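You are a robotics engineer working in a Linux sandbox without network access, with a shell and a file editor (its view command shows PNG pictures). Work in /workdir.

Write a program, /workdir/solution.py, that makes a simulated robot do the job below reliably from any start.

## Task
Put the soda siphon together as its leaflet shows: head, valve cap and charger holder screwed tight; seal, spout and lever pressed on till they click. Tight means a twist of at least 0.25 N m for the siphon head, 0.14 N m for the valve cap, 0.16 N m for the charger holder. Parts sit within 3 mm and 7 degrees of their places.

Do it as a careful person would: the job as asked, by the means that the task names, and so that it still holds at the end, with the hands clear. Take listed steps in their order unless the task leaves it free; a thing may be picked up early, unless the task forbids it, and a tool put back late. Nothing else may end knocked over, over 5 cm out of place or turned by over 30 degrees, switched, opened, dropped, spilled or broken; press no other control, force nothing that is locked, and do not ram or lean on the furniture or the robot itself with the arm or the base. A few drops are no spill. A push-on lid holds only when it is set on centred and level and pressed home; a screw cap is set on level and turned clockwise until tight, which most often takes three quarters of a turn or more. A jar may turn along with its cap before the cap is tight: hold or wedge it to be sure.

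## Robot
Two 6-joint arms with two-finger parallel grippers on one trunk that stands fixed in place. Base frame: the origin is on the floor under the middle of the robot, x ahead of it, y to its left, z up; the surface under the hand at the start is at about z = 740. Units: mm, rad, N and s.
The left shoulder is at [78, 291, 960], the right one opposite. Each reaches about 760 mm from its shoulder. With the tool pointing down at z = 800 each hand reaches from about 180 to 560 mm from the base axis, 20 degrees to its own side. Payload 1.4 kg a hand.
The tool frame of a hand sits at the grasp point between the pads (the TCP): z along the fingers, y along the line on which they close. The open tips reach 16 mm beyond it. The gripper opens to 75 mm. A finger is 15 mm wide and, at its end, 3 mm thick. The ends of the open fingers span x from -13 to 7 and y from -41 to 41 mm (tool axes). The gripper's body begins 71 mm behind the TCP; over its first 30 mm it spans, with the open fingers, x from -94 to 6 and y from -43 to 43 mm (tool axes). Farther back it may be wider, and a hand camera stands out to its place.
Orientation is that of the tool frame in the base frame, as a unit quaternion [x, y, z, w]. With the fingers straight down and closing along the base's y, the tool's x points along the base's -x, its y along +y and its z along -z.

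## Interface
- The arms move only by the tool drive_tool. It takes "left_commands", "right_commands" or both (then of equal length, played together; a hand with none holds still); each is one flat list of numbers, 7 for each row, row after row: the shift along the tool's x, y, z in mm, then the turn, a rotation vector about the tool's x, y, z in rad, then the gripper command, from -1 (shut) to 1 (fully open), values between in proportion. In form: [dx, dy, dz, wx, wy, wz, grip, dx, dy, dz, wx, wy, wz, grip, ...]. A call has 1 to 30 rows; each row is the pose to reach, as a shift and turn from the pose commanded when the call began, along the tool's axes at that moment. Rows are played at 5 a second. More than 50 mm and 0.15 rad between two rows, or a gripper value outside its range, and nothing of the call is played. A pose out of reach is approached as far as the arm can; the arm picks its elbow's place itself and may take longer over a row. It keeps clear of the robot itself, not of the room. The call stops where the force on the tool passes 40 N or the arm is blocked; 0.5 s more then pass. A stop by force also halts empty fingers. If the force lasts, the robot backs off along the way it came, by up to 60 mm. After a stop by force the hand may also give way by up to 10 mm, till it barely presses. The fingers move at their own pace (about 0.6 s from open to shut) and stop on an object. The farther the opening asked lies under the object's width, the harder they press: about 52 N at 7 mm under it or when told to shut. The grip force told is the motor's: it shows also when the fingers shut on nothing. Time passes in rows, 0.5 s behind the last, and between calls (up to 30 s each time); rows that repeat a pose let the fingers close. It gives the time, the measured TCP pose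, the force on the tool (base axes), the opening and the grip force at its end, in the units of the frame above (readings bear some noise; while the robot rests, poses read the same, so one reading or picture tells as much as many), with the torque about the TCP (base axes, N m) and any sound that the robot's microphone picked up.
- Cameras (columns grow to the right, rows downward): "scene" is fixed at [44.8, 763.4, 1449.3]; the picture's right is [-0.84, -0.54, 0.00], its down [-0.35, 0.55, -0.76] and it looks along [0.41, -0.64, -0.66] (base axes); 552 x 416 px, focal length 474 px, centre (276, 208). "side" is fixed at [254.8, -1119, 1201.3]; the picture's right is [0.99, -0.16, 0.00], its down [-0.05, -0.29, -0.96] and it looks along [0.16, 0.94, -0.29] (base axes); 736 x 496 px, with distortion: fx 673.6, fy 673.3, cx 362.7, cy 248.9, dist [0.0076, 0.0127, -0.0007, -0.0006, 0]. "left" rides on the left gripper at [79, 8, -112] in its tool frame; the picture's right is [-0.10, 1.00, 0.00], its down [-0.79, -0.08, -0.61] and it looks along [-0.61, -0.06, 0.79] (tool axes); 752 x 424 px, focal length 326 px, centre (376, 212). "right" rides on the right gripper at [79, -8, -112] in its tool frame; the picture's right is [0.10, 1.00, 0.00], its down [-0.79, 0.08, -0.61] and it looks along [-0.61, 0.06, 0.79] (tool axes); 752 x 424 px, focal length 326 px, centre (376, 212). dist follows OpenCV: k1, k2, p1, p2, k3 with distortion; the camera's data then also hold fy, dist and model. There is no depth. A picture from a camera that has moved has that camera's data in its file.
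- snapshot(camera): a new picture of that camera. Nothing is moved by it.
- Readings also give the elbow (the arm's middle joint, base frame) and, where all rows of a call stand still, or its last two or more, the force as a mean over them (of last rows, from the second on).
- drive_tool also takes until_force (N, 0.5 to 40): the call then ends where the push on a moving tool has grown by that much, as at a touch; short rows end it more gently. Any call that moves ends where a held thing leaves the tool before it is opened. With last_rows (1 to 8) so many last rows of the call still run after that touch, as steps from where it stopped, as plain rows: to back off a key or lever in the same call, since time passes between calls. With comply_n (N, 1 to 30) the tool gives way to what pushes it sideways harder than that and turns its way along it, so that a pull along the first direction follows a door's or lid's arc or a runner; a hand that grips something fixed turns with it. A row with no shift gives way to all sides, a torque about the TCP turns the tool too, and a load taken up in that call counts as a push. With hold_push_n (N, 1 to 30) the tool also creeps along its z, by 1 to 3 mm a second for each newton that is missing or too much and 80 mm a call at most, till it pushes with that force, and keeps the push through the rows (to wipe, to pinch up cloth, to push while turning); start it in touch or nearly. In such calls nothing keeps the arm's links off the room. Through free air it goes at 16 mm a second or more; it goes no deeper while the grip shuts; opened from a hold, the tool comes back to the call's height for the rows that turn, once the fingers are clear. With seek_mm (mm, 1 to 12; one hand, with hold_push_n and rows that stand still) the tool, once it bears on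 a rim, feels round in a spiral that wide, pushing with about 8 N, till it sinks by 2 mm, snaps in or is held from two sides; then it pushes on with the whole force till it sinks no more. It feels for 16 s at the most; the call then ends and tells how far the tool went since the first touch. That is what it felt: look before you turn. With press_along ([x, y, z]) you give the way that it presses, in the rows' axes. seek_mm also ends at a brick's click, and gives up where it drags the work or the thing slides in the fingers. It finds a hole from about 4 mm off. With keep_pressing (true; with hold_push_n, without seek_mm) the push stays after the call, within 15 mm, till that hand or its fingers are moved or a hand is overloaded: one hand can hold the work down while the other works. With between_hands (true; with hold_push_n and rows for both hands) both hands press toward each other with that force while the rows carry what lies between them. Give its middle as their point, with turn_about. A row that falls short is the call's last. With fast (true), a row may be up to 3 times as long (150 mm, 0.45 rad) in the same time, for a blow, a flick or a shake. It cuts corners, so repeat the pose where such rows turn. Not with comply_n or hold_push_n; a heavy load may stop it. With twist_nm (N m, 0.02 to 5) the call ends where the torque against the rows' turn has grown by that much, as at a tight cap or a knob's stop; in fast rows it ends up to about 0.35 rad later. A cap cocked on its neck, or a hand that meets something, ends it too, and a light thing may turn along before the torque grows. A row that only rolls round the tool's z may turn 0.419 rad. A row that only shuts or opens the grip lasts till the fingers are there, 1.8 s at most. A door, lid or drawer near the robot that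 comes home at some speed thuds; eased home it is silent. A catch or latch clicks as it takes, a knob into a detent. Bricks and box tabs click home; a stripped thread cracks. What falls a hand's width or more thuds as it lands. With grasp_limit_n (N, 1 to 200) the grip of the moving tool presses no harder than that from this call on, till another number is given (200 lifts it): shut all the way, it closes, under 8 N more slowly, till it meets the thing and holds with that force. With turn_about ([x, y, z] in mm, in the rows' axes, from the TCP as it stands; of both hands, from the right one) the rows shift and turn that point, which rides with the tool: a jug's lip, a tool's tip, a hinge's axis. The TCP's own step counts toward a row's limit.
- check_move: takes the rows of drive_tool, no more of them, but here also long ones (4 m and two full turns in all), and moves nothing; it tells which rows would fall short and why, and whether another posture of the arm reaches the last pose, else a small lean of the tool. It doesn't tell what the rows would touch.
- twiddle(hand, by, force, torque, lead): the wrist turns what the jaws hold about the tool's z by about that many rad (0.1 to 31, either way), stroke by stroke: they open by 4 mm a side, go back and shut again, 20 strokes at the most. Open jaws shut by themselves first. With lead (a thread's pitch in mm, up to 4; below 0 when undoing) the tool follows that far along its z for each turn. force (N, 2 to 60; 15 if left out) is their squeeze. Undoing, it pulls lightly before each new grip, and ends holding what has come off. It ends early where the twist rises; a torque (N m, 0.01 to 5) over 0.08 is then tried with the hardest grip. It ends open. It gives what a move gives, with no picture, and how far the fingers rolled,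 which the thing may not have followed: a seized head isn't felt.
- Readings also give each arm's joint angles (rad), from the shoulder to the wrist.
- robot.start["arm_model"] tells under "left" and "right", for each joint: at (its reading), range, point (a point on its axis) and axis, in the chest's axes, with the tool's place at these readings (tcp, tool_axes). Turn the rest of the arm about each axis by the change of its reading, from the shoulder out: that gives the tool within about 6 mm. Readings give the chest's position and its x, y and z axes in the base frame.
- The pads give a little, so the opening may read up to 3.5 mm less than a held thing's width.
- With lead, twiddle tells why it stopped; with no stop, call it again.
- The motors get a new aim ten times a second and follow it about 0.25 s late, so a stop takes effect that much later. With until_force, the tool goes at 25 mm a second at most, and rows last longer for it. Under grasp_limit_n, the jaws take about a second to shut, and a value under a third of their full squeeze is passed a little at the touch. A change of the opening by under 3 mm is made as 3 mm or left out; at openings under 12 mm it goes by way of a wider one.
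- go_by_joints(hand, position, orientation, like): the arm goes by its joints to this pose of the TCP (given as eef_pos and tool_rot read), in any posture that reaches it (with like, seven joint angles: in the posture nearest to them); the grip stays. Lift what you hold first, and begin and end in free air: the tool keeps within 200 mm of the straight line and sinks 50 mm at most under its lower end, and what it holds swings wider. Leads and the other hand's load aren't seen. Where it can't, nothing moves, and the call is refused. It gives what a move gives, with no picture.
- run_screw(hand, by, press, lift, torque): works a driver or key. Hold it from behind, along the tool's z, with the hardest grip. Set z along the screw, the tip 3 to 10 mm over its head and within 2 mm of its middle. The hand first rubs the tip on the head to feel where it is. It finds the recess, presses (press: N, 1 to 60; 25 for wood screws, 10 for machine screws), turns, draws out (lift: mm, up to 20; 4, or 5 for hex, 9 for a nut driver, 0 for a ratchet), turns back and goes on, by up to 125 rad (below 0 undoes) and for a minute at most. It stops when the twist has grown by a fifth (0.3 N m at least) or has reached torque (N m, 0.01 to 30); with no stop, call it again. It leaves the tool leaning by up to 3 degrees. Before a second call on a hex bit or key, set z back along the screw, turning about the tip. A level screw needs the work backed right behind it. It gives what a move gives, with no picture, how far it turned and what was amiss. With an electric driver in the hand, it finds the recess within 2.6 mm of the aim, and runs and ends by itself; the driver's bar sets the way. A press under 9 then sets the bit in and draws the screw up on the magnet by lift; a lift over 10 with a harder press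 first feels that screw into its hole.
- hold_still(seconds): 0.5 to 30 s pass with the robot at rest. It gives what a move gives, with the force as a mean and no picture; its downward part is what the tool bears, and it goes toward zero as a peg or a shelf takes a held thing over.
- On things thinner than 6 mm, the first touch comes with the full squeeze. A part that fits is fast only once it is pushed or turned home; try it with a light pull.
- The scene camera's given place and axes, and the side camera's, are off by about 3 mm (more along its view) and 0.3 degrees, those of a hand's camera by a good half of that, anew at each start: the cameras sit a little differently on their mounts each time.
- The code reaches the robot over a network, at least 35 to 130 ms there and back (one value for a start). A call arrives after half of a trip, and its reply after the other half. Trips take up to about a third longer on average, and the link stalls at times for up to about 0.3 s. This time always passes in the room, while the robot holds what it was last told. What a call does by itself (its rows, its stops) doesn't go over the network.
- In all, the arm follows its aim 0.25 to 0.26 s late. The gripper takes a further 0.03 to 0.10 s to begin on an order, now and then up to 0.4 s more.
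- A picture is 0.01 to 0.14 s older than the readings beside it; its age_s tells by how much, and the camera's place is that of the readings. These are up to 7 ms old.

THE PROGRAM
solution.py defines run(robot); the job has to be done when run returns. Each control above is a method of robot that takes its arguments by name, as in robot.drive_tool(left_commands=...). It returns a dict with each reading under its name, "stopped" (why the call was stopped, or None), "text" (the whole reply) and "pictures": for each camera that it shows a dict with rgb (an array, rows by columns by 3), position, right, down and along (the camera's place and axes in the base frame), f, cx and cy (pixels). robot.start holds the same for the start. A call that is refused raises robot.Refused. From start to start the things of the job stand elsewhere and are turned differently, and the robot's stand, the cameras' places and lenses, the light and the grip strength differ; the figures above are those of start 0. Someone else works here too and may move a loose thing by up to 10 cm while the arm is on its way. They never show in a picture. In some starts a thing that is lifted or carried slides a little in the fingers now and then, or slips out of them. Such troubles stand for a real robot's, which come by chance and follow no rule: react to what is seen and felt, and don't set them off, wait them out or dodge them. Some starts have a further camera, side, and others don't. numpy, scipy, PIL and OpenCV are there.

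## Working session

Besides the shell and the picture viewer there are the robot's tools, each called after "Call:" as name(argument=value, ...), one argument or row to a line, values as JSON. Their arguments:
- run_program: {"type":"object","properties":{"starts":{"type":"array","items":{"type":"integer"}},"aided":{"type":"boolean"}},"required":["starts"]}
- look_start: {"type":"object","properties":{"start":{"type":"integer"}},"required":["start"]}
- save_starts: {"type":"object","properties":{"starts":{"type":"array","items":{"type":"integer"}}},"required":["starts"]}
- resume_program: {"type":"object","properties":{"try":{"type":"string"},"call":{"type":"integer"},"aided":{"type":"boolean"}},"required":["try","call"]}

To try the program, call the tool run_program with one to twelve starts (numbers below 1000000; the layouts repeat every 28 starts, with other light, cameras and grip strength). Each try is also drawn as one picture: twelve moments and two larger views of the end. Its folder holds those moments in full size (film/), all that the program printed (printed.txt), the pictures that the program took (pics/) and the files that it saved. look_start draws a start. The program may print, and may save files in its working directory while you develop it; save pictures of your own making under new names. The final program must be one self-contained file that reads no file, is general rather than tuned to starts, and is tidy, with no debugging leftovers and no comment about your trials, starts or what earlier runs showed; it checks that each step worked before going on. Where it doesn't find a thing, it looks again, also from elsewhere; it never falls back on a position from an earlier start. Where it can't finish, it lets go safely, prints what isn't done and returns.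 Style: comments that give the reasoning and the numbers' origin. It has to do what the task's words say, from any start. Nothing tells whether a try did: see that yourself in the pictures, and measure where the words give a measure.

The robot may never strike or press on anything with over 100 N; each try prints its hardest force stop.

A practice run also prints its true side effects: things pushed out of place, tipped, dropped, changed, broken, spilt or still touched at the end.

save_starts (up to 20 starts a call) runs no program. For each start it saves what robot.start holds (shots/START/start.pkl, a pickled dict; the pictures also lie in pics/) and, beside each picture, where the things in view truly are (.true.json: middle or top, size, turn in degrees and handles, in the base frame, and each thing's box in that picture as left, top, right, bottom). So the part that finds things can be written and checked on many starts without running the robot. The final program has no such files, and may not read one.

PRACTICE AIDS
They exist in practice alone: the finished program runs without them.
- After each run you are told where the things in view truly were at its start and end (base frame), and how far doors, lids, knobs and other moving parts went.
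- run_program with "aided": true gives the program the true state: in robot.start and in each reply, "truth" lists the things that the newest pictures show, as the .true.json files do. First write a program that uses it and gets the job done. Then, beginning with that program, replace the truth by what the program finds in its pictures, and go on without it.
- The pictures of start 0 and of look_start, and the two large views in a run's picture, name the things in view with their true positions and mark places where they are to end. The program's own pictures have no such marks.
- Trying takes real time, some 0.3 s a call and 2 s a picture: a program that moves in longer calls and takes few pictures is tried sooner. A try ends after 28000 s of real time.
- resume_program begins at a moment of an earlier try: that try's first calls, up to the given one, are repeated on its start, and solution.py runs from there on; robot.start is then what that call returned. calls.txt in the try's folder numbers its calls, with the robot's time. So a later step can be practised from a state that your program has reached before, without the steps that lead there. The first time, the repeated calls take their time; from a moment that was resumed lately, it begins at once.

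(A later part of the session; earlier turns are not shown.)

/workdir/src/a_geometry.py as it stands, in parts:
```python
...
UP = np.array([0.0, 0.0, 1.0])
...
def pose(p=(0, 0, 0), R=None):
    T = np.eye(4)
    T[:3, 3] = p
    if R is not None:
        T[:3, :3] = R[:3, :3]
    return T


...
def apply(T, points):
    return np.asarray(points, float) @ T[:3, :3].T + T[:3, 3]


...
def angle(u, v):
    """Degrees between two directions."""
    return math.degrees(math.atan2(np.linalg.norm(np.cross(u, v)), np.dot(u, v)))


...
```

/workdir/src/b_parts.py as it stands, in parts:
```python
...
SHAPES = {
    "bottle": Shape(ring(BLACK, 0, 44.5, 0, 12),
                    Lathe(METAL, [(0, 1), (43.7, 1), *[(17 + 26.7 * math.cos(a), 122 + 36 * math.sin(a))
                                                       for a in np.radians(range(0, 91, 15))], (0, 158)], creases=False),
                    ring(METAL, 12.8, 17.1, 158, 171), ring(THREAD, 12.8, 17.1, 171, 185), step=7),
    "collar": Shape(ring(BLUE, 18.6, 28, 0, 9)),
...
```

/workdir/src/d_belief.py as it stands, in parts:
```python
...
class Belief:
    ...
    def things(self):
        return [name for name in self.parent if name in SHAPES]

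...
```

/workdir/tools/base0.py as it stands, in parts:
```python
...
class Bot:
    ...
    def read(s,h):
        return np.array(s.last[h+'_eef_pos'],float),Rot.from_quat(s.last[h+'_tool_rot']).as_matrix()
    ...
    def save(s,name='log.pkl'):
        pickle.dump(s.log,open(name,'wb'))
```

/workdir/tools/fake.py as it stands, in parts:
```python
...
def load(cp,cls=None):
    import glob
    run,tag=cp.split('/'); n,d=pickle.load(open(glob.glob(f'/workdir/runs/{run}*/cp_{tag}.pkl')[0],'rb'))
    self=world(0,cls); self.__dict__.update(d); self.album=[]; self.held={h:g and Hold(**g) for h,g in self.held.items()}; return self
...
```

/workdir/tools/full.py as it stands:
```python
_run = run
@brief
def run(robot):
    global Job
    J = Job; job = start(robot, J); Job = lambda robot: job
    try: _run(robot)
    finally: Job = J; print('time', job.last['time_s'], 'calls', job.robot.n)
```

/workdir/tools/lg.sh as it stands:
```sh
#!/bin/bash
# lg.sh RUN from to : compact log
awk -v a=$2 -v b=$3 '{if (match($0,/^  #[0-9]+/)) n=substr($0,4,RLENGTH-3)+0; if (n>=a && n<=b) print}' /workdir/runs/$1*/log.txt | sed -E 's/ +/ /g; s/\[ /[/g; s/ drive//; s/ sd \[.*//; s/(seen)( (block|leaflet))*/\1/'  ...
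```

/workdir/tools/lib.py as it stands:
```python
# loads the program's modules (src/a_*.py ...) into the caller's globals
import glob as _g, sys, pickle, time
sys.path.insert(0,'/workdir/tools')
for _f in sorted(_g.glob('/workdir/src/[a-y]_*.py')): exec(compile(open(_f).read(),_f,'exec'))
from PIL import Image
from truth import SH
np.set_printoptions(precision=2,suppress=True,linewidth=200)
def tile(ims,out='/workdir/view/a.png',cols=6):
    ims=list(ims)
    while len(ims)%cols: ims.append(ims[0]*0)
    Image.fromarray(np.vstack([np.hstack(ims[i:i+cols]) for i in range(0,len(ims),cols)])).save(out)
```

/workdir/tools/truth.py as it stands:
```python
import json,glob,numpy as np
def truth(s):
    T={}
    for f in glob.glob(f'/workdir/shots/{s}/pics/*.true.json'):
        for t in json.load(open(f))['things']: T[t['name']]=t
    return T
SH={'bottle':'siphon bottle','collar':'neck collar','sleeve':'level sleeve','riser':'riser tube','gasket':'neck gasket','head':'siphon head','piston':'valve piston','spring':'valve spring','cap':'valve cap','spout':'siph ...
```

```bash
cd /workdir; cat /tmp/plan.txt; for s in 2802 2803 2806; do echo == $s; grep -E '^(>>|<<|!!|PECK)' runs/039_start$s/log.txt | cut -c1-200 | uniq -c | sed 's/^ *1 //' | head -70; done
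```

```text
0 [250  20] 0.8 | col l2.2/0 | sle l2.3/70 | ris l2.4/120> l2.8/70 | gas l2.8/10 | hea r2.2/20 e0.7 | pis r2.6/20 | spr l4.1/30 | cap r2.5/20 e0.7 | turn60 | spo r3.8/70 e1.3 | sea r3.9/10 e1.9 | cha l0.9/20 | hol l1.8/90 e2.3 | lev NONE e1.0 24
1 [300 -20] 1.7 | col NONE | sle r2.4/20 | ris l3.5/60 | gas r3.0/20 | hea r2.2/20 e0.7 | pis r2.6/20 | spr r4.4/40 | cap r2.5/20 e1.0 | turn60 | spo r5.4/80 e1.2 | sea r3.9/10 e1.9 | cha r0.9/20 | hol r1.2/120> l1.5/90 e2.3 | turn150 | lev r3.2/90 e0.0 29
2 [320  50] 0.8 | col l2.4/20 | sle l2.4/20 | ris l4.2/130> l2.6/80 | gas l2.9/10 | hea r2.8/50 e0.7 | pis l2.8/30 | spr l4.0/20 | cap r2.6/20 e0.7 | turn180 | spo NONE e0.4 | sea r4.2/30 e1.9 | cha l0.9/20 | hol r3.2/90 e2.3 | lev r0.8/90> r2.2/90 e0.3 42
3 [270 -40] 1.5 | col l2.3/10 | sle l2.4/20 | ris l2.6/80 | gas l3.5/40 | hea l2.2/20 e0.7 | pis l3.2/50 | spr l4.4/30 | cap r2.5/20 e0.7 | turn60 | spo NONE e0.9 (20s) | sea l4.0/20 e1.9 | cha l1.0/30 | hol r3.9/130> l1.6/90 e2.0 | lev r0.8/90> l4.2/90 e1.4 55
4 [300 -20] 1.0 | col l5.1/50 | sle l3.0/50 | ris l3.5/60 | gas l3.0/20 | hea l2.4/30 e0.7 | pis l2.8/30 | spr l4.0/20 | cap l2.5/20 e1.0 | turn60 | spo r4.3/50 e1.2 | sea r3.9/10 e1.9 | cha r1.7/50 | hol r2.1/60 e2.3 | lev r0.8/90> l5.2/90 e1.5 23
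5 [370 100] 1.3 | col l2.2/10 | sle l2.4/20 | ris l3.2/80 | gas l3.0/10 | hea r2.4/30 e0.7 | pis r2.9/30 | spr r4.2/30 | cap r2.6/30 e1.0 | turn180 | spo r1.5/90> l3.2/90 e0.9 | sea l4.0/10 e2.1 | cha l1.0/30 | hol r1.6/90 e2.3 | lev r2.2/90 e0.1 23
6 [300 -90] 2.2 | col l2.4/20 | sle l2.5/20 | ris l2.6/80 | gas l3.0/20 | hea r2.4/30 e0.7 | pis r2.7/20 | spr l4.1/30 | cap r2.5/20 e0.7 | turn90 | spo r1.5/90> r3.5/60 e0.8 | sea l4.4/40 e1.9 | cha r0.9/20 | hol r1.7/80 e2.0 | lev NONE e0.4 27
7 [300 -40] 2.3 | col r2.3/10 | sle l2.4/20 | ris l5.3/70> l2.6/80 | gas l3.0/20 | hea r2.7/40 e0.7 | pis r2.6/20 | spr r4.0/20 | cap r2.5/20 e0.7 | turn300 | spo r1.5/90> l3.3/60 e0.4 | sea l4.2/20 e2.7 | cha r1.9/60 | hol r3.5/90 e2.7 | turn270 | lev r0.8/90> r3.4/90 e0.1 34
8 [300  50] 2.2 | col l2.4/20 | sle r2.4/20 | ris r5.0/40 | gas r3.0/20 | hea r2.2/20 e0.7 | pis r2.8/20 | spr r4.1/20 | cap r2.5/20 e0.7 | turn90 | spo r1.7/110> r3.1/90 e1.2 | sea r4.0/20 e1.9 | cha l0.9/20 | hol r1.9/90 e2.3 | turn90 | lev r1.4/100> r2.2/90 e0.3 26
9 [250 -50] 1.3 | col l2.3/10 | sle l2.4/20 | ris l2.6/80 | gas l3.0/20 | hea l2.2/20 e0.7 | pis r2.6/20 | spr r4.0/20 | cap r2.5/20 e0.7 | turn60 | spo l1.6/90> r3.8/50 e0.7 | sea l4.0/20 e1.9 | cha l1.5/50 | hol r1.4/120> l1.6/90 e2.3 | lev r0.8/90> l3.8/90 e1.4 34
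10 [290  60] 1.3 | col l2.9/40 | sle l2.4/20 | ris l0.9/100> l2.8/70 | gas l2.8/10 | hea r2.7/40 e0.7 | pis l2.6/20 | spr r4.1/20 | cap r2.5/20 e0.7 | turn60 | spo r3.3/60 e1.4 | sea l3.9/10 e1.9 | cha l0.9/20 | hol r1.5/120> r1.6/90 e2.0 | turn120 | lev r0.8/90> r2.2/90 e0.3 34
11 [300 -20] 2.2 | col l2.3/10 | sle l2.2/80 | ris l1.2/110> l2.6/80 | gas l3.0/20 | hea r2.8/50 e0.7 | pis l4.9/60 | spr r4.0/20 | cap r2.5/20 e1.0 | turn60 | spo r4.3/50 e1.2 | sea r4.2/30 e1.9 | cha l1.0/30 | hol r5.5/90 e2.3 | turn150 | lev r3.2/90 e0.0 25
12 [300  20] 2.2 | col l2.3/10 | sle l2.4/20 | ris r5.4/90 | gas l2.9/10 | hea l2.2/20 e0.7 | pis r3.0/40 | spr l4.0/20 | cap l2.4/20 e1.0 | turn60 | spo r3.6/60 e1.6 | sea r4.0/20 e1.9 | cha l0.9/20 | hol r1.9/70 e2.3 | turn120 | lev r0.8/90> r2.2/90 e0.5 23
13 [350  90] 1.0 | col l2.2/10 | sle l2.4/20 | ris l5.9/90 | gas l2.9/10 | hea l2.2/20 e0.7 | pis r3.0/40 | spr l4.0/20 | cap l2.5/20 e0.7 | turn90 | spo l4.2/100> r3.1/90 e1.3 | sea r4.2/20 e1.9 | cha l0.9/20 | hol l2.6/80 e2.3 | turn90 | lev r2.7/90 e0.1 26
14 [250 -50] 1.3 | col r2.3/10 | sle l2.4/20 | ris l2.6/80 | gas l3.0/20 | hea r2.2/20 e0.7 | pis l3.0/40 | spr r4.0/20 | cap r2.6/30 e0.7 | turn60 | spo r5.4/80 e0.7 | sea l4.4/40 e1.9 | cha l1.4/90 | hol r3.4/90 e2.3 | lev r0.8/90> l3.8/90 e1.4 23
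15 [ 370 -110] 1.3 | col l2.6/30 | sle l2.7/40 | ris r2.6/80 | gas r3.0/20 | hea r2.2/20 e0.7 | pis l3.0/40 | spr l4.4/30 | cap r2.5/20 e0.7 | turn210 | spo l3.2/100> l3.1/90 e0.4 | sea r4.4/30 e2.8 | cha l1.0/30 | hol r1.9/70 e3.0 | lev r2.6/90 e0.9 22
16 [260 -50] 1.7 | col l2.3/10 | sle l2.4/20 | ris l2.9/70 | gas l3.0/20 | hea l2.2/20 e0.7 | pis r3.0/30 | spr l4.0/20 | cap r2.6/30 e0.7 | turn90 | spo r5.7/80 e0.9 | sea r3.8/10 e2.1 | cha r0.9/20 | hol r2.2/80 e2.0 | turn90 | lev r0.8/90> r3.5/90 e0.5 23
17 [310  40] 1.0 | col l2.3/10 | sle l2.5/30 | ris l3.2/80 | gas l2.9/10 | hea r2.4/30 e0.7 | pis r2.7/20 | spr l4.0/20 | cap l2.5/20 e0.7 | turn60 | spo r3.5/60 e1.8 | sea r4.0/20 e1.9 | cha l0.9/20 | hol r1.6/90 e2.3 | turn120 | lev r2.2/90 e0.3 22
18 [300 -20] 2.1 | col l2.3/10 | sle r2.7/40 | ris l5.6/50 | gas l3.8/50 | hea r2.8/50 e0.7 | pis l2.7/20 | spr r4.0/20 | cap r2.5/20 e1.0 | turn60 | spo r4.3/50 e1.2 | sea r3.9/10 e1.9 | cha l1.0/20 | hol r3.5/90 e2.3 | lev r0.8/90> l5.2/90 e1.5 18
19 [330  70] 0.8 | col l2.4/10 | sle l2.5/30 | ris l2.6/80 | gas l2.9/10 | hea r2.4/30 e0.7 | pis r2.8/30 | spr r4.2/30 | cap r2.6/30 e0.7 | turn180 | spo l3.9/90 e0.5 | sea r4.2/30 e1.9 | cha l1.0/30 | hol r1.6/90 e2.3 | lev r2.2/90 e0.2 17
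20 [260  30] 1.3 | col l2.3/10 | sle r3.0/50 | ris l2.7/80 | gas l2.8/10 | hea r2.2/20 e0.7 | pis r2.6/20 | spr r4.0/20 | cap r2.5/20 e0.7 | turn60 | spo r3.3/60 e1.4 | sea r4.2/30 e1.9 | cha l1.2/40 | hol r1.6/80 e2.3 | lev NONE e0.9 22
21 [300  40] 1.3 | col l2.3/10 | sle l2.4/20 | ris l4.2/80> l2.6/80 | gas l3.2/30 | hea r2.8/60 e0.7 | pis r2.7/20 | spr r4.1/20 | cap l2.5/20 e0.7 | turn60 | spo r3.7/90> r1.7/100> r3.6/70 e1.7 | sea r4.0/20 e1.9 | cha l1.2/40 | hol r2.9/140> r1.6/80 e2.3 | turn120 | lev r2.2/90 e0.3 29
22 [270 -20] 0.8 | col l2.3/10 | sle l2.4/20 | ris l2.4/120> l2.6/80 | gas l3.5/40 | hea l2.6/30 e0.7 | pis r2.6/20 | spr r4.0/20 | cap r2.7/30 e0.7 | turn60 | spo l3.7/110> r4.7/70 e1.1 | sea l4.0/20 e1.9 | cha l1.0/20 | hol r1.7/80 e2.3 | lev l4.8/90 e1.4 23
23 [290  10] 1.0 | col l3.4/50 | sle l2.7/40 | ris l0.9/100> l2.6/80 | gas r3.1/10 | hea r2.8/50 e0.7 | pis r2.6/20 | spr r4.0/20 | cap r2.5/20 e1.0 | turn60 | spo r3.5/60 e1.4 | sea r4.2/30 e1.9 | cha NONE | hol r1.6/80 e2.3 | turn120 | lev r2.3/90 e0.6 27
24 [300 -20] 1.3 | col l3.1/50 | sle r2.4/20 | ris l2.7/80 | gas l3.5/40 | hea r2.2/20 e0.7 | pis r2.6/20 | spr r4.0/20 | cap r2.5/20 e1.0 | turn60 | spo r4.6/60 e1.2 | sea r3.9/10 e1.9 | cha r0.9/20 | hol r1.8/70 e2.3 | turn150 | lev r3.2/90 e0.0 18
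25 [260  90] 1.7 | col l2.2/0 | sle l2.3/10 | ris l2.8/70 | gas l2.8/10 | hea r2.8/50 e0.7 | pis l3.1/40 | spr r4.2/30 | cap r2.6/20 e0.7 | turn60 | spo r3.9/60 e1.1 | sea l3.8/10 e1.9 | cha l0.9/20 | hol r1.7/90 e2.0 | turn120 | lev r2.2/90 e0.4 20
26 [260 -10] 1.0 | col r2.3/10 | sle l2.4/20 | ris l2.7/80 | gas r2.9/10 | hea r2.4/30 e0.7 | pis r2.6/20 | spr r4.0/20 | cap r3.1/50 e0.7 | turn60 | spo r3.4/60 e1.1 | sea r4.0/20 e1.9 | cha r1.0/20 | hol r1.8/70 e2.0 | turn150 | lev r3.5/90 e0.0 20
27 [300 -20] 0.9 | col l2.3/10 | sle r2.6/30 | ris l2.6/80 | gas r3.8/50 | hea r2.8/60 e0.7 | pis r2.7/30 | spr r4.0/20 | cap r2.5/20 e1.0 | turn60 | spo r4.3/50 e1.2 | sea r4.0/20 e1.9 | cha l1.0/20 | hol r1.6/80 e2.3 | lev r1.4/80> l5.2/90 e1.5 19
== 2802
>> survey
>> move_bottle
>> pick bottle
>> set_down bottle
>> mount collar
>> orient collar
>> pick collar
>> carry collar
>> insert collar
PECK collar True aim [0. 0.] from [ 0.42 -0.03 28.59  0.06 -0.08] to [-0.29  0.15  0.17  0.03 -0.  ]
>> release collar
>> check collar 0.0 5
<< release collar [ 0.5  0.7 -0.   0.5 -0.1] yaw 20.3 {'collar': ([343.0, 61.0, 902.0], [898.0, 907.0], 0, -161.0), 'head': ([673.0, -82.0, 771.0], [740.0, 802.0], 0, 172.0)}
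>> mount sleeve
>> orient sleeve
>> pick sleeve
>> carry sleeve
>> insert sleeve
PECK sleeve True aim [0. 0.] from [ 0.47 -0.06 58.16 -0.07 -0.23] to [-0.29 -0.21 13.16  0.07 -0.46]
>> release sleeve
>> check sleeve 0.0 5
<< release sleeve [ 0.4 -0.5 -0.1  0.1  0.1] yaw -87.6 {'sleeve': ([343.0, 60.0, 898.0], [869.0, 928.0], 0, -8.0), 'head': ([673.0, -82.0, 771.0], [740.0, 802.0], 0, 172.0)}
>> mount riser
>> orient riser
>> pick riser
>> set_down riser
>> pick riser
>> carry riser
>> insert riser
PECK riser False aim [0. 0.] from [ -0.53  -0.28 172.95   0.06  -0.28] to [ 0.93 -0.17 35.15 -0.   -0.05]
PECK riser True aim [-0.18  0.17] from [ 0.3   0.55 37.61 -0.15  0.11] to [-0.44  0.53  8.13  0.08 -0.18]
>> release riser
>> check riser 0.0 5
<< release riser [-0.3 -0.1  2.2 -0.1 -0.6] yaw 69.6 {'riser': ([342.0, 60.0, 846.0], [756.0, 935.0], 0, 82.0), 'head': ([673.0, -82.0, 771.0], [740.0, 802.0], 0, 172.0)}
>> mount gasket
>> orient gasket
>> pick gasket
>> carry gasket
>> insert gasket
PECK gasket True aim [0. 0.] from [ 0.34 -0.02  8.89  0.2   0.04] to [ 0.29 -0.46  1.04  0.06  0.11]
>> release gasket
>> check gasket 0.0 5
<< release gasket [ 0.3 -1.   0.8  0.2 -0.4] yaw -30.2 {'gasket': ([343.0, 61.0, 935.0], [932.0, 938.0], 1, 23.0), 'head': ([673.0, -82.0, 771.0], [740.0, 802.0], 0, 172.0)}
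>> mount head
>> orient head
>> pick head
>> carry head
>> insert head
PECK head False aim [0. 0.] from [ 0.19  0.6  29.53 -0.01  0.24] to [ 3.34  0.79 26.34 -1.1  -0.26]
PECK head False aim [-0.18  0.17] from [-0.35  0.38 29.42  0.32 -0.11] to [ 1.19  1.03 16.97  0.28 -0.08]
PECK head False aim [ 0.03 -0.35] from [ 0.07 -0.49 20.14  0.27  0.01] to [ 1.13 -0.21 13.99 -0.09  0.08]
PECK head False aim [0.26 0.34] from [-0.15  0.54 16.18 -0.01  0.24] to [ 2.32  1.07 13.29 -0.59  0.04]
PECK head True aim [-0.49 -0.09] from [-1.17  0.23 16.35  0.63  0.02] to [-0.95 -0.68  9.43  0.77  0.23]
PECK head False aim [ 0.47 -0.3 ] from [ 0.18 -0.43 15.16  1.11 -0.16] to [ 4.01 -0.29 10.68  0.01 -0.36]
PECK head True aim [-0.16  0.59] from [-0.37  0.9  13.6  -0.29  0.06] to [-0.25  1.34 10.48 -0.38 -0.26]
>> release head
>> check head 9 5
<< release head [ 0.6  1.  10.3 -0.5 -0.8] yaw 151.8 {'head': ([330.0, 53.0, 951.0], [920.0, 982.0], 0, 154.0)}
>> screw head
>> tighten left 0.25
<< tighten (14.471054633377383, False)
>> tighten left 0.25
<< tighten (12.625794403130415, True)
>> check head 0 4
!! check the head doesn't sit as it should
!! screw the head doesn't sit as it should
!! mount the head doesn't sit as it should
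>> recover
>> mount head
>> orient head
== 2803
>> survey
>> move_bottle
>> pick bottle
>> set_down bottle
>> mount collar
>> orient collar
>> pick collar
!! pick the collar isn't where it was
!! mount the collar isn't where it was
>> recover
>> seek collar
>> inspect collar
>> mount collar
>> orient collar
>> pick collar
>> carry collar
>> insert collar
PECK collar False aim [0. 0.] from [ 0.12  0.33 28.45  0.25 -0.06] to [ 0.21 -1.14 26.21  0.08  0.41]
PECK collar True aim [-0.18  0.17] from [-0.19  0.33 28.36  0.01 -0.13] to [-0.31  0.3   0.88 -0.11  0.08]
>> release collar
>> check collar 0.0 5
<< release collar [-0.3  0.4  0.2  0.   0.4] yaw 21.4 {'collar': ([355.0, -205.0, 902.0], [898.0, 907.0], 0, -23.0), 'head': ([472.0, 85.0, 771.0], [740.0, 802.0], 0, 66.0)}
>> mount sleeve
>> orient sleeve
!! mount there is no way to take the sleeve
>> recover
>> mount sleeve
>> orient sleeve
!! mount there is no way to take the sleeve
>> recover
>> mount sleeve
>> orient sleeve
!! mount there is no way to take the sleeve
>> recover
>> seek bottle
>> inspect bottle
>> mount sleeve
>> orient sleeve
!! mount there is no way to take the sleeve
>> recover
>> mount sleeve
>> orient sleeve
!! mount there is no way to take the sleeve
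>> recover
>> mount sleeve
>> orient sleeve
!! mount there is no way to take the sleeve
>> recover
>> seek bottle
>> inspect bottle
>> mount sleeve
>> orient sleeve
!! mount there is no way to take the sleeve
>> recover
>> seek bottle
>> inspect bottle
== 2806
>> survey
>> move_bottle
>> pick bottle
>> set_down bottle
>> seek bottle
>> inspect bottle
>> survey
!! seek the bottle is nowhere to be seen
!! set_down the bottle is nowhere to be seen
!! move_bottle the bottle is nowhere to be seen
>> recover
>> seek bottle
>> inspect bottle
>> survey
!! seek the bottle is nowhere to be seen
!! recover the bottle is nowhere to be seen
>> recover
>> seek bottle
>> inspect bottle
>> survey
!! seek the bottle is nowhere to be seen
!! recover the bottle is nowhere to be seen
>> recover
>> seek bottle
>> inspect bottle
>> survey
!! seek the bottle is nowhere to be seen
!! recover the bottle is nowhere to be seen
>> recover
>> seek bottle
>> inspect bottle
>> survey
!! seek the bottle is nowhere to be seen
!! recover the bottle is nowhere to be seen
>> recover
>> seek bottle
>> inspect bottle
>> survey
!! seek the bottle is nowhere to be seen
!! recover the bottle is nowhere to be seen
>> recover
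>> seek bottle
>> inspect bottle
>> survey
!! seek the bottle is nowhere to be seen
!! recover the bottle is nowhere to be seen
>> recover
```

```bash
cd /workdir; ls -l --time-style=full-iso runs/039_start280*/{solution.py,log.txt,film.png} | awk '{print $7,$9}'; tools/lg.sh 039_start2806 20 50 220; rm -f view/a.png; ls runs/039_start2806/o00[2-4]*.jpg
```

```text
00:00:00.000000000 runs/039_start2802/film.png
06:44:06.299083278 runs/039_start2802/log.txt
06:18:24.355366668 runs/039_start2802/solution.py
00:00:00.000000000 runs/039_start2803/film.png
06:23:39.587406590 runs/039_start2803/log.txt
06:18:23.414703087 runs/039_start2803/solution.py
00:00:00.000000000 runs/039_start2806/film.png
06:27:17.235035039 runs/039_start2806/log.txt
06:18:24.395656158 runs/039_start2806/solution.py
 #20 look r seen 
 #21 46.8 r n6 [-95.65 0.59 1.6 -0. -0.29 -0.01 1. ] -> [471.9, -218.8, 1057.8] F [-1.6, -0.2, -0.6] M [0.0, 0.05, -0.01] w 75.0 0.0 
 #22 look r seen 
 #23 52.6 r n23 [88.2 129.22 8.2 0.37 0.45 1.36 1. ] -> [403.5, -91.4, 1005.4] F [-4.8, -3.2, -2.2] M [-0.05, -0.02, 0.0] w 75.0 0.1 
 #24 look r seen 
 #25 58.1 r n21 [-124.9 -36.69 0.21 0.01 0. -1.5 1. ] -> [389.4, -219.7, 1003.8] F [4.1, 0.1, 2.0] M [0.04, 0.02, 0.03] w 75.0 0.1 
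 #26 62.8 r n20 [-29.51 -114.39 -0.54 0. 0. -1.29 1. ] -> [430.0, -330.9, 1004.1] F [-1.0, 1.3, 0.0] M [0.01, -0.01, -0.01] w 75.0 0.0 
 #27 look r seen 
 #28 66.9 r n15 [86.14 62.7 -22.99 0.13 -0.06 1.06 1. ] -> [353.7, -404.1, 1026.7] F [4.9, -0.8, 2.8] M [-0.04, 0.03, 0.03] w 75.0 0.1 
 #29 70.4 r n14 [56.9 -8.5 -13.36 0.09 -0.1 0.86 1. ] -> [300.9, -431.3, 1033.3] F [-0.4, 0.8, -1.7] M [-0.04, 0.02, 0.01] w 75.0 0.0 
CHECKPOINT 29_move_bottle_ 29
>> move_bottle
>> pick bottle
 #30 104.8 l n19 [-161.17 -348.31 133.42 0.28 -0.61 0.5 1. ] -> [641.6, 226.2, 949.0] F [2.2, 0.4, 1.1] M [0.0, 0.08, -0.05] w 75.0 0.1 
 #31 105.9 l n2 [3.58 -2.04 0.66 0. 0. -0. 1. ] -> [640.2, 225.0, 943.8] F [3.8, -0.8, 1.0] M [0.07, 0.07, -0.02] w 75.0 0.0 
 #32 look l seen BOTTLE 
 #33 107.9 l n4 [-8.39 -4.8 28.08 0.01 -0. 0. 0.29] -> [667.6, 219.5, 935.0] F [-6.8, 0.6, -0.3] M [0.02, -0.04, -0.03] w 48.0 0.1 
 #34 look l seen BOTTLE 
 #35 110.1 l n5 [3.93 -1.77 18.4 -0.02 0.01 -0.01 0.29] -> [679.7, 217.5, 920.3] F [-6.9, 1.7, -1.4] M [0.0, -0.03, 0.01] w 48.0 0.0 
 #36 111.6 l n3 [0. 0. 0. 0. 0. 0. -1.] {'grasp_limit_n': 200} -> [680.4, 218.4, 920.3] F [5.6, -0.4, 3.7] M [-0.11, 0.17, -0.07] w 34.6 53.4 
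 #37 113.4 l n6 [-19.45 0.78 -15.91 0. -0. -0. -1. ] -> [667.4, 219.6, 927.9] F [-7.9, 1.9, -5.8] M [0.04, -0.09, 0.03] w 34.6 53.9 
 #38 115.7 l n8 [-20.34 -0.31 -2.24 0. 0. 0. -1. ] -> [679.6, 218.1, 945.8] F [-11.2, 2.7, -7.7] M [0.02, -0.1, 0.04] w 34.6 53.4 
 #39 look l seen BOTTLE 
>> set_down bottle
 #40 119.1 l n6 [-43.04 2.29 -111.74 0. 0. 0. -1. ] -> [624.0, 218.3, 1048.2] F [9.7, -0.9, -1.9] M [-0.01, -0.06, -0.07] w 34.6 53.0 
 #41 123.2 l n17 [222.58 -189.74 -173.13 -0.01 -0.08 -0.02 -1. ] -> [345.2, 37.5, 991.6] F [2.4, -4.7, -4.1] M [-0.03, 0.06, -0.03] w 34.6 53.5 
 #42 124.4 l n3 [40.99 -1.3 25.27 0. 0.01 -0.03 -1. ] -> [341.1, 39.6, 944.4] F [-0.3, 0.7, -3.4] M [0.06, 0.05, -0.02] w 34.6 53.7 
 #43 look l seen hea blo hol BOTTLE | MISSED cap
 #44 127.0 l n6 [14.01 -0.38 15.55 0. -0.01 -0.01 -1. ] -> [354.0, 39.9, 936.0] F [-2.0, 1.7, 6.3] M [0.15, 0.32, -0.06] w 34.6 53.8 
 #45 129.8 l n11 [11.84 -0.32 8.47 0. 0. 0. -1. ] -> [364.7, 39.2, 933.4] F [-0.7, 3.2, 11.5] M [0.2, 0.27, -0.06] w 34.6 53.2 
 #46 131.2 l n3 [0. 0. 0. 0. 0. 0. 0.29] -> [360.7, 36.8, 926.4] F [0.4, 1.2, 2.9] M [0.07, -0.02, -0.05] w 48.7 0.7 
 #47 132.9 l n5 [-1.34 0.63 -44.58 0. -0. 0. 0.29] -> [319.3, 32.7, 944.6] F [0.8, 0.8, -2.8] M [-0.02, 0.04, -0.07] w 48.6 0.1 
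 #48 look l seen hea blo hol | MISSED BOTTLE cap
>> seek bottle
>> inspect bottle
 #49 135.7 l n4 [-48.69 -0.76 -35.05 0. 0. 0. 1. ] -> [320.3, 32.6, 1004.4] F [1.1, -0.5, -2.7] M [-0.02, -0.01, -0.01] w 74.6 0.1 
 #50 139.1 l n14 [-38.48 77.67 92.5 0.35 0.42 0.71 1. ] -> [415.7, 112.9, 983.6] F [-3.0, 3.1, -2.4] M [-0.01, -0.07, 0.07] w 74.6 0.1 
runs/039_start2806/o0020.jpg
runs/039_start2806/o0022.jpg
runs/039_start2806/o0024.jpg
runs/039_start2806/o0027.jpg
runs/039_start2806/o0032.jpg
runs/039_start2806/o0034.jpg
runs/039_start2806/o0039.jpg
runs/039_start2806/o0043.jpg
runs/039_start2806/o0048.jpg
```

```bash
cd /workdir; cat > tools/sh.py <<'E'
# sh.py RUN n.. : overlays of whole pictures, two a row
import sys,glob
from PIL import Image
d=glob.glob(f'/workdir/runs/{sys.argv[1]}*')[0]; ns=sys.argv[2:]
W=Image.new('RGB',(752*2,424*((len(ns)+1)//2)))
for i,n in enumerate(ns): W.paste(Image.open(f'{d}/o{int(n):04d}.jpg').resize((752,424),Image.LANCZOS),(752*(i%2),424*(i//2)))
W.save('/workdir/view/a.png')
E
cat > tools/bel.py <<'E'
# bel.py RUN/tag : belief against truth at the start
exec(open('/workdir/tools/fake.py').read())
w=load(sys.argv[1]); s=int(sys.argv[1].split('start')[1].split('/')[0]); t=truth(s%28)
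for m in w.things():
    tt=t.get(SH.get(m,{'block':'draining block'}.get(m,m))); c=apply(w.pose(m),SHAPES[m].middle)
    print(m,c.round(0),'tilt',round(angle(w.pose(m)[:3,2],UP)),tt and (c-tt['centre']).round(0),'<<<<' if tt and np.linalg.norm((c-tt['centre'])[:2])>20 else '')
print(w.strayed)
E
export OPENBLAS_NUM_THREADS=1; python tools/bel.py 039_start2806/29_move_bottle_; python tools/sh.py 039_start2806 32 39 43 48
```

```text
head [ 610. -205.  771.] tilt 0 [-7. -3.  0.] 
collar [359. 309. 744.] tilt 0 [-6.  1.  0.] 
gasket [598. 374. 743.] tilt 0 [-5.  1. -0.] 
block [570. 240. 759.] tilt 0 [-6.  0.  0.] 
riser [474. 323. 750.] tilt 86 [-6.  2.  0.] 
holder [ 518. -325.  756.] tilt 92 [-7. -2.  0.] 
bottle [678. 222. 832.] tilt 0 [-2. -0.  0.] 
seal [642.  71. 745.] tilt 0 [-5. -1. -0.] 
cap [ 615. -151.  747.] tilt 0 [ 276. -171.    0.] <<<<
lever [ 395. -258.  750.] tilt 89 [-7. -1.  1.] 
piston [410. 114. 758.] tilt 0 [-6. -1. -0.] 
sleeve [471.  93. 770.] tilt 0 [-5. -1.  1.] 
charger [515. -51. 772.] tilt 0 [-5. -1. -0.] 
spout [ 467. -128.  748.] tilt 90 [-5. -2.  1.] 
spring [398. -39. 747.] tilt 0 [-6. -1.  1.] 
leaflet [821. -38. 872.] tilt 0 None 
set()
```

View /workdir/view/a.png

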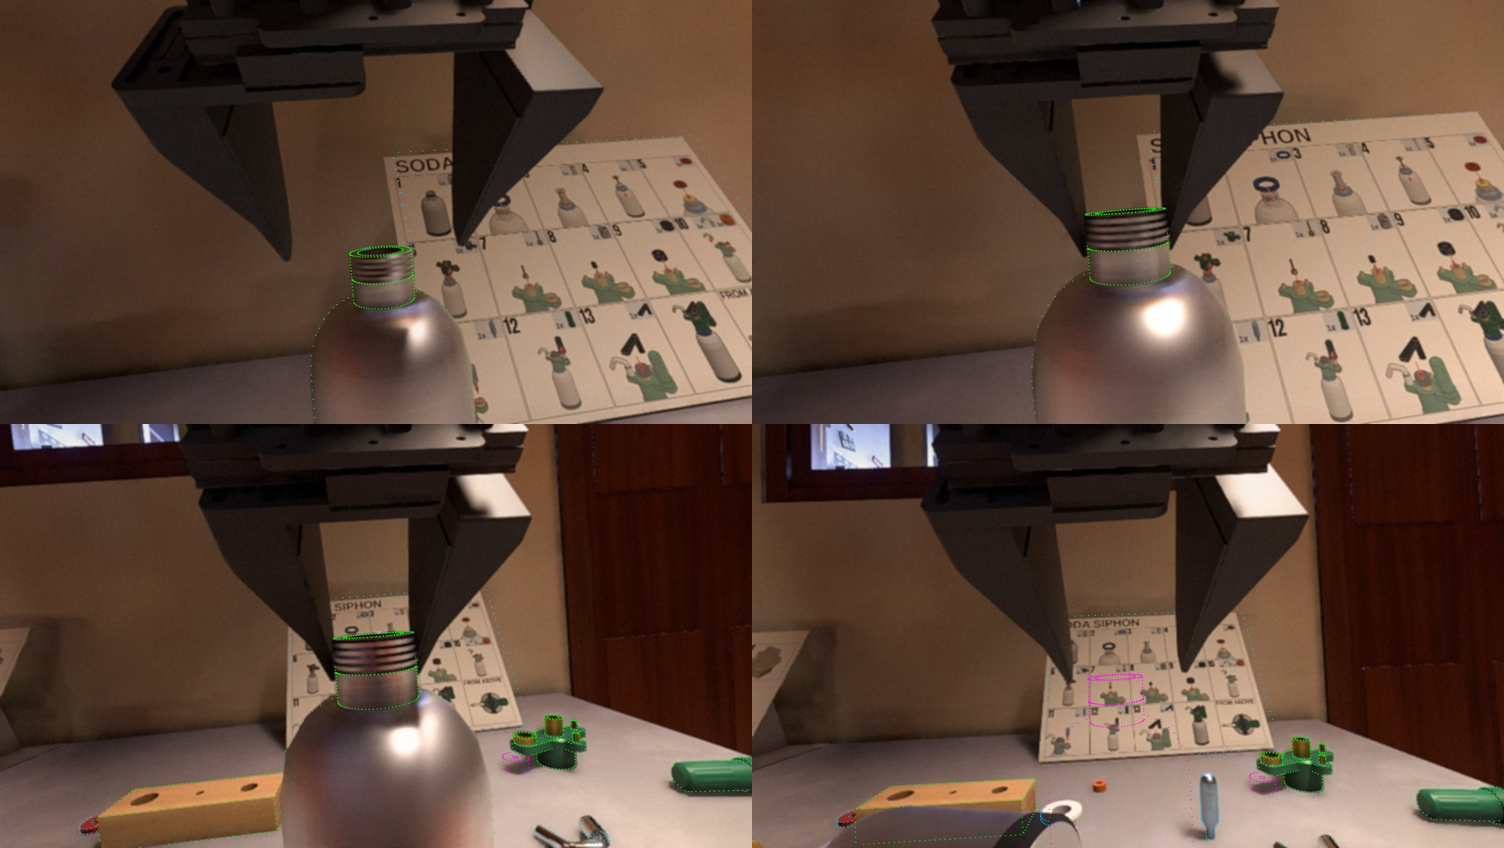

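```bash
cd /workdir; wc -l src/*.py
```

```text
   280 src/a_geometry.py
    84 src/b_parts.py
   141 src/c_arm.py
   134 src/d_belief.py
   218 src/e_pictures.py
   247 src/f_sight.py
   199 src/g_motion.py
   326 src/h_plans.py
   342 src/i_skills.py
   199 src/j_fasten.py
   119 src/k_job.py
    94 src/z_debug.py
  2383 total
```

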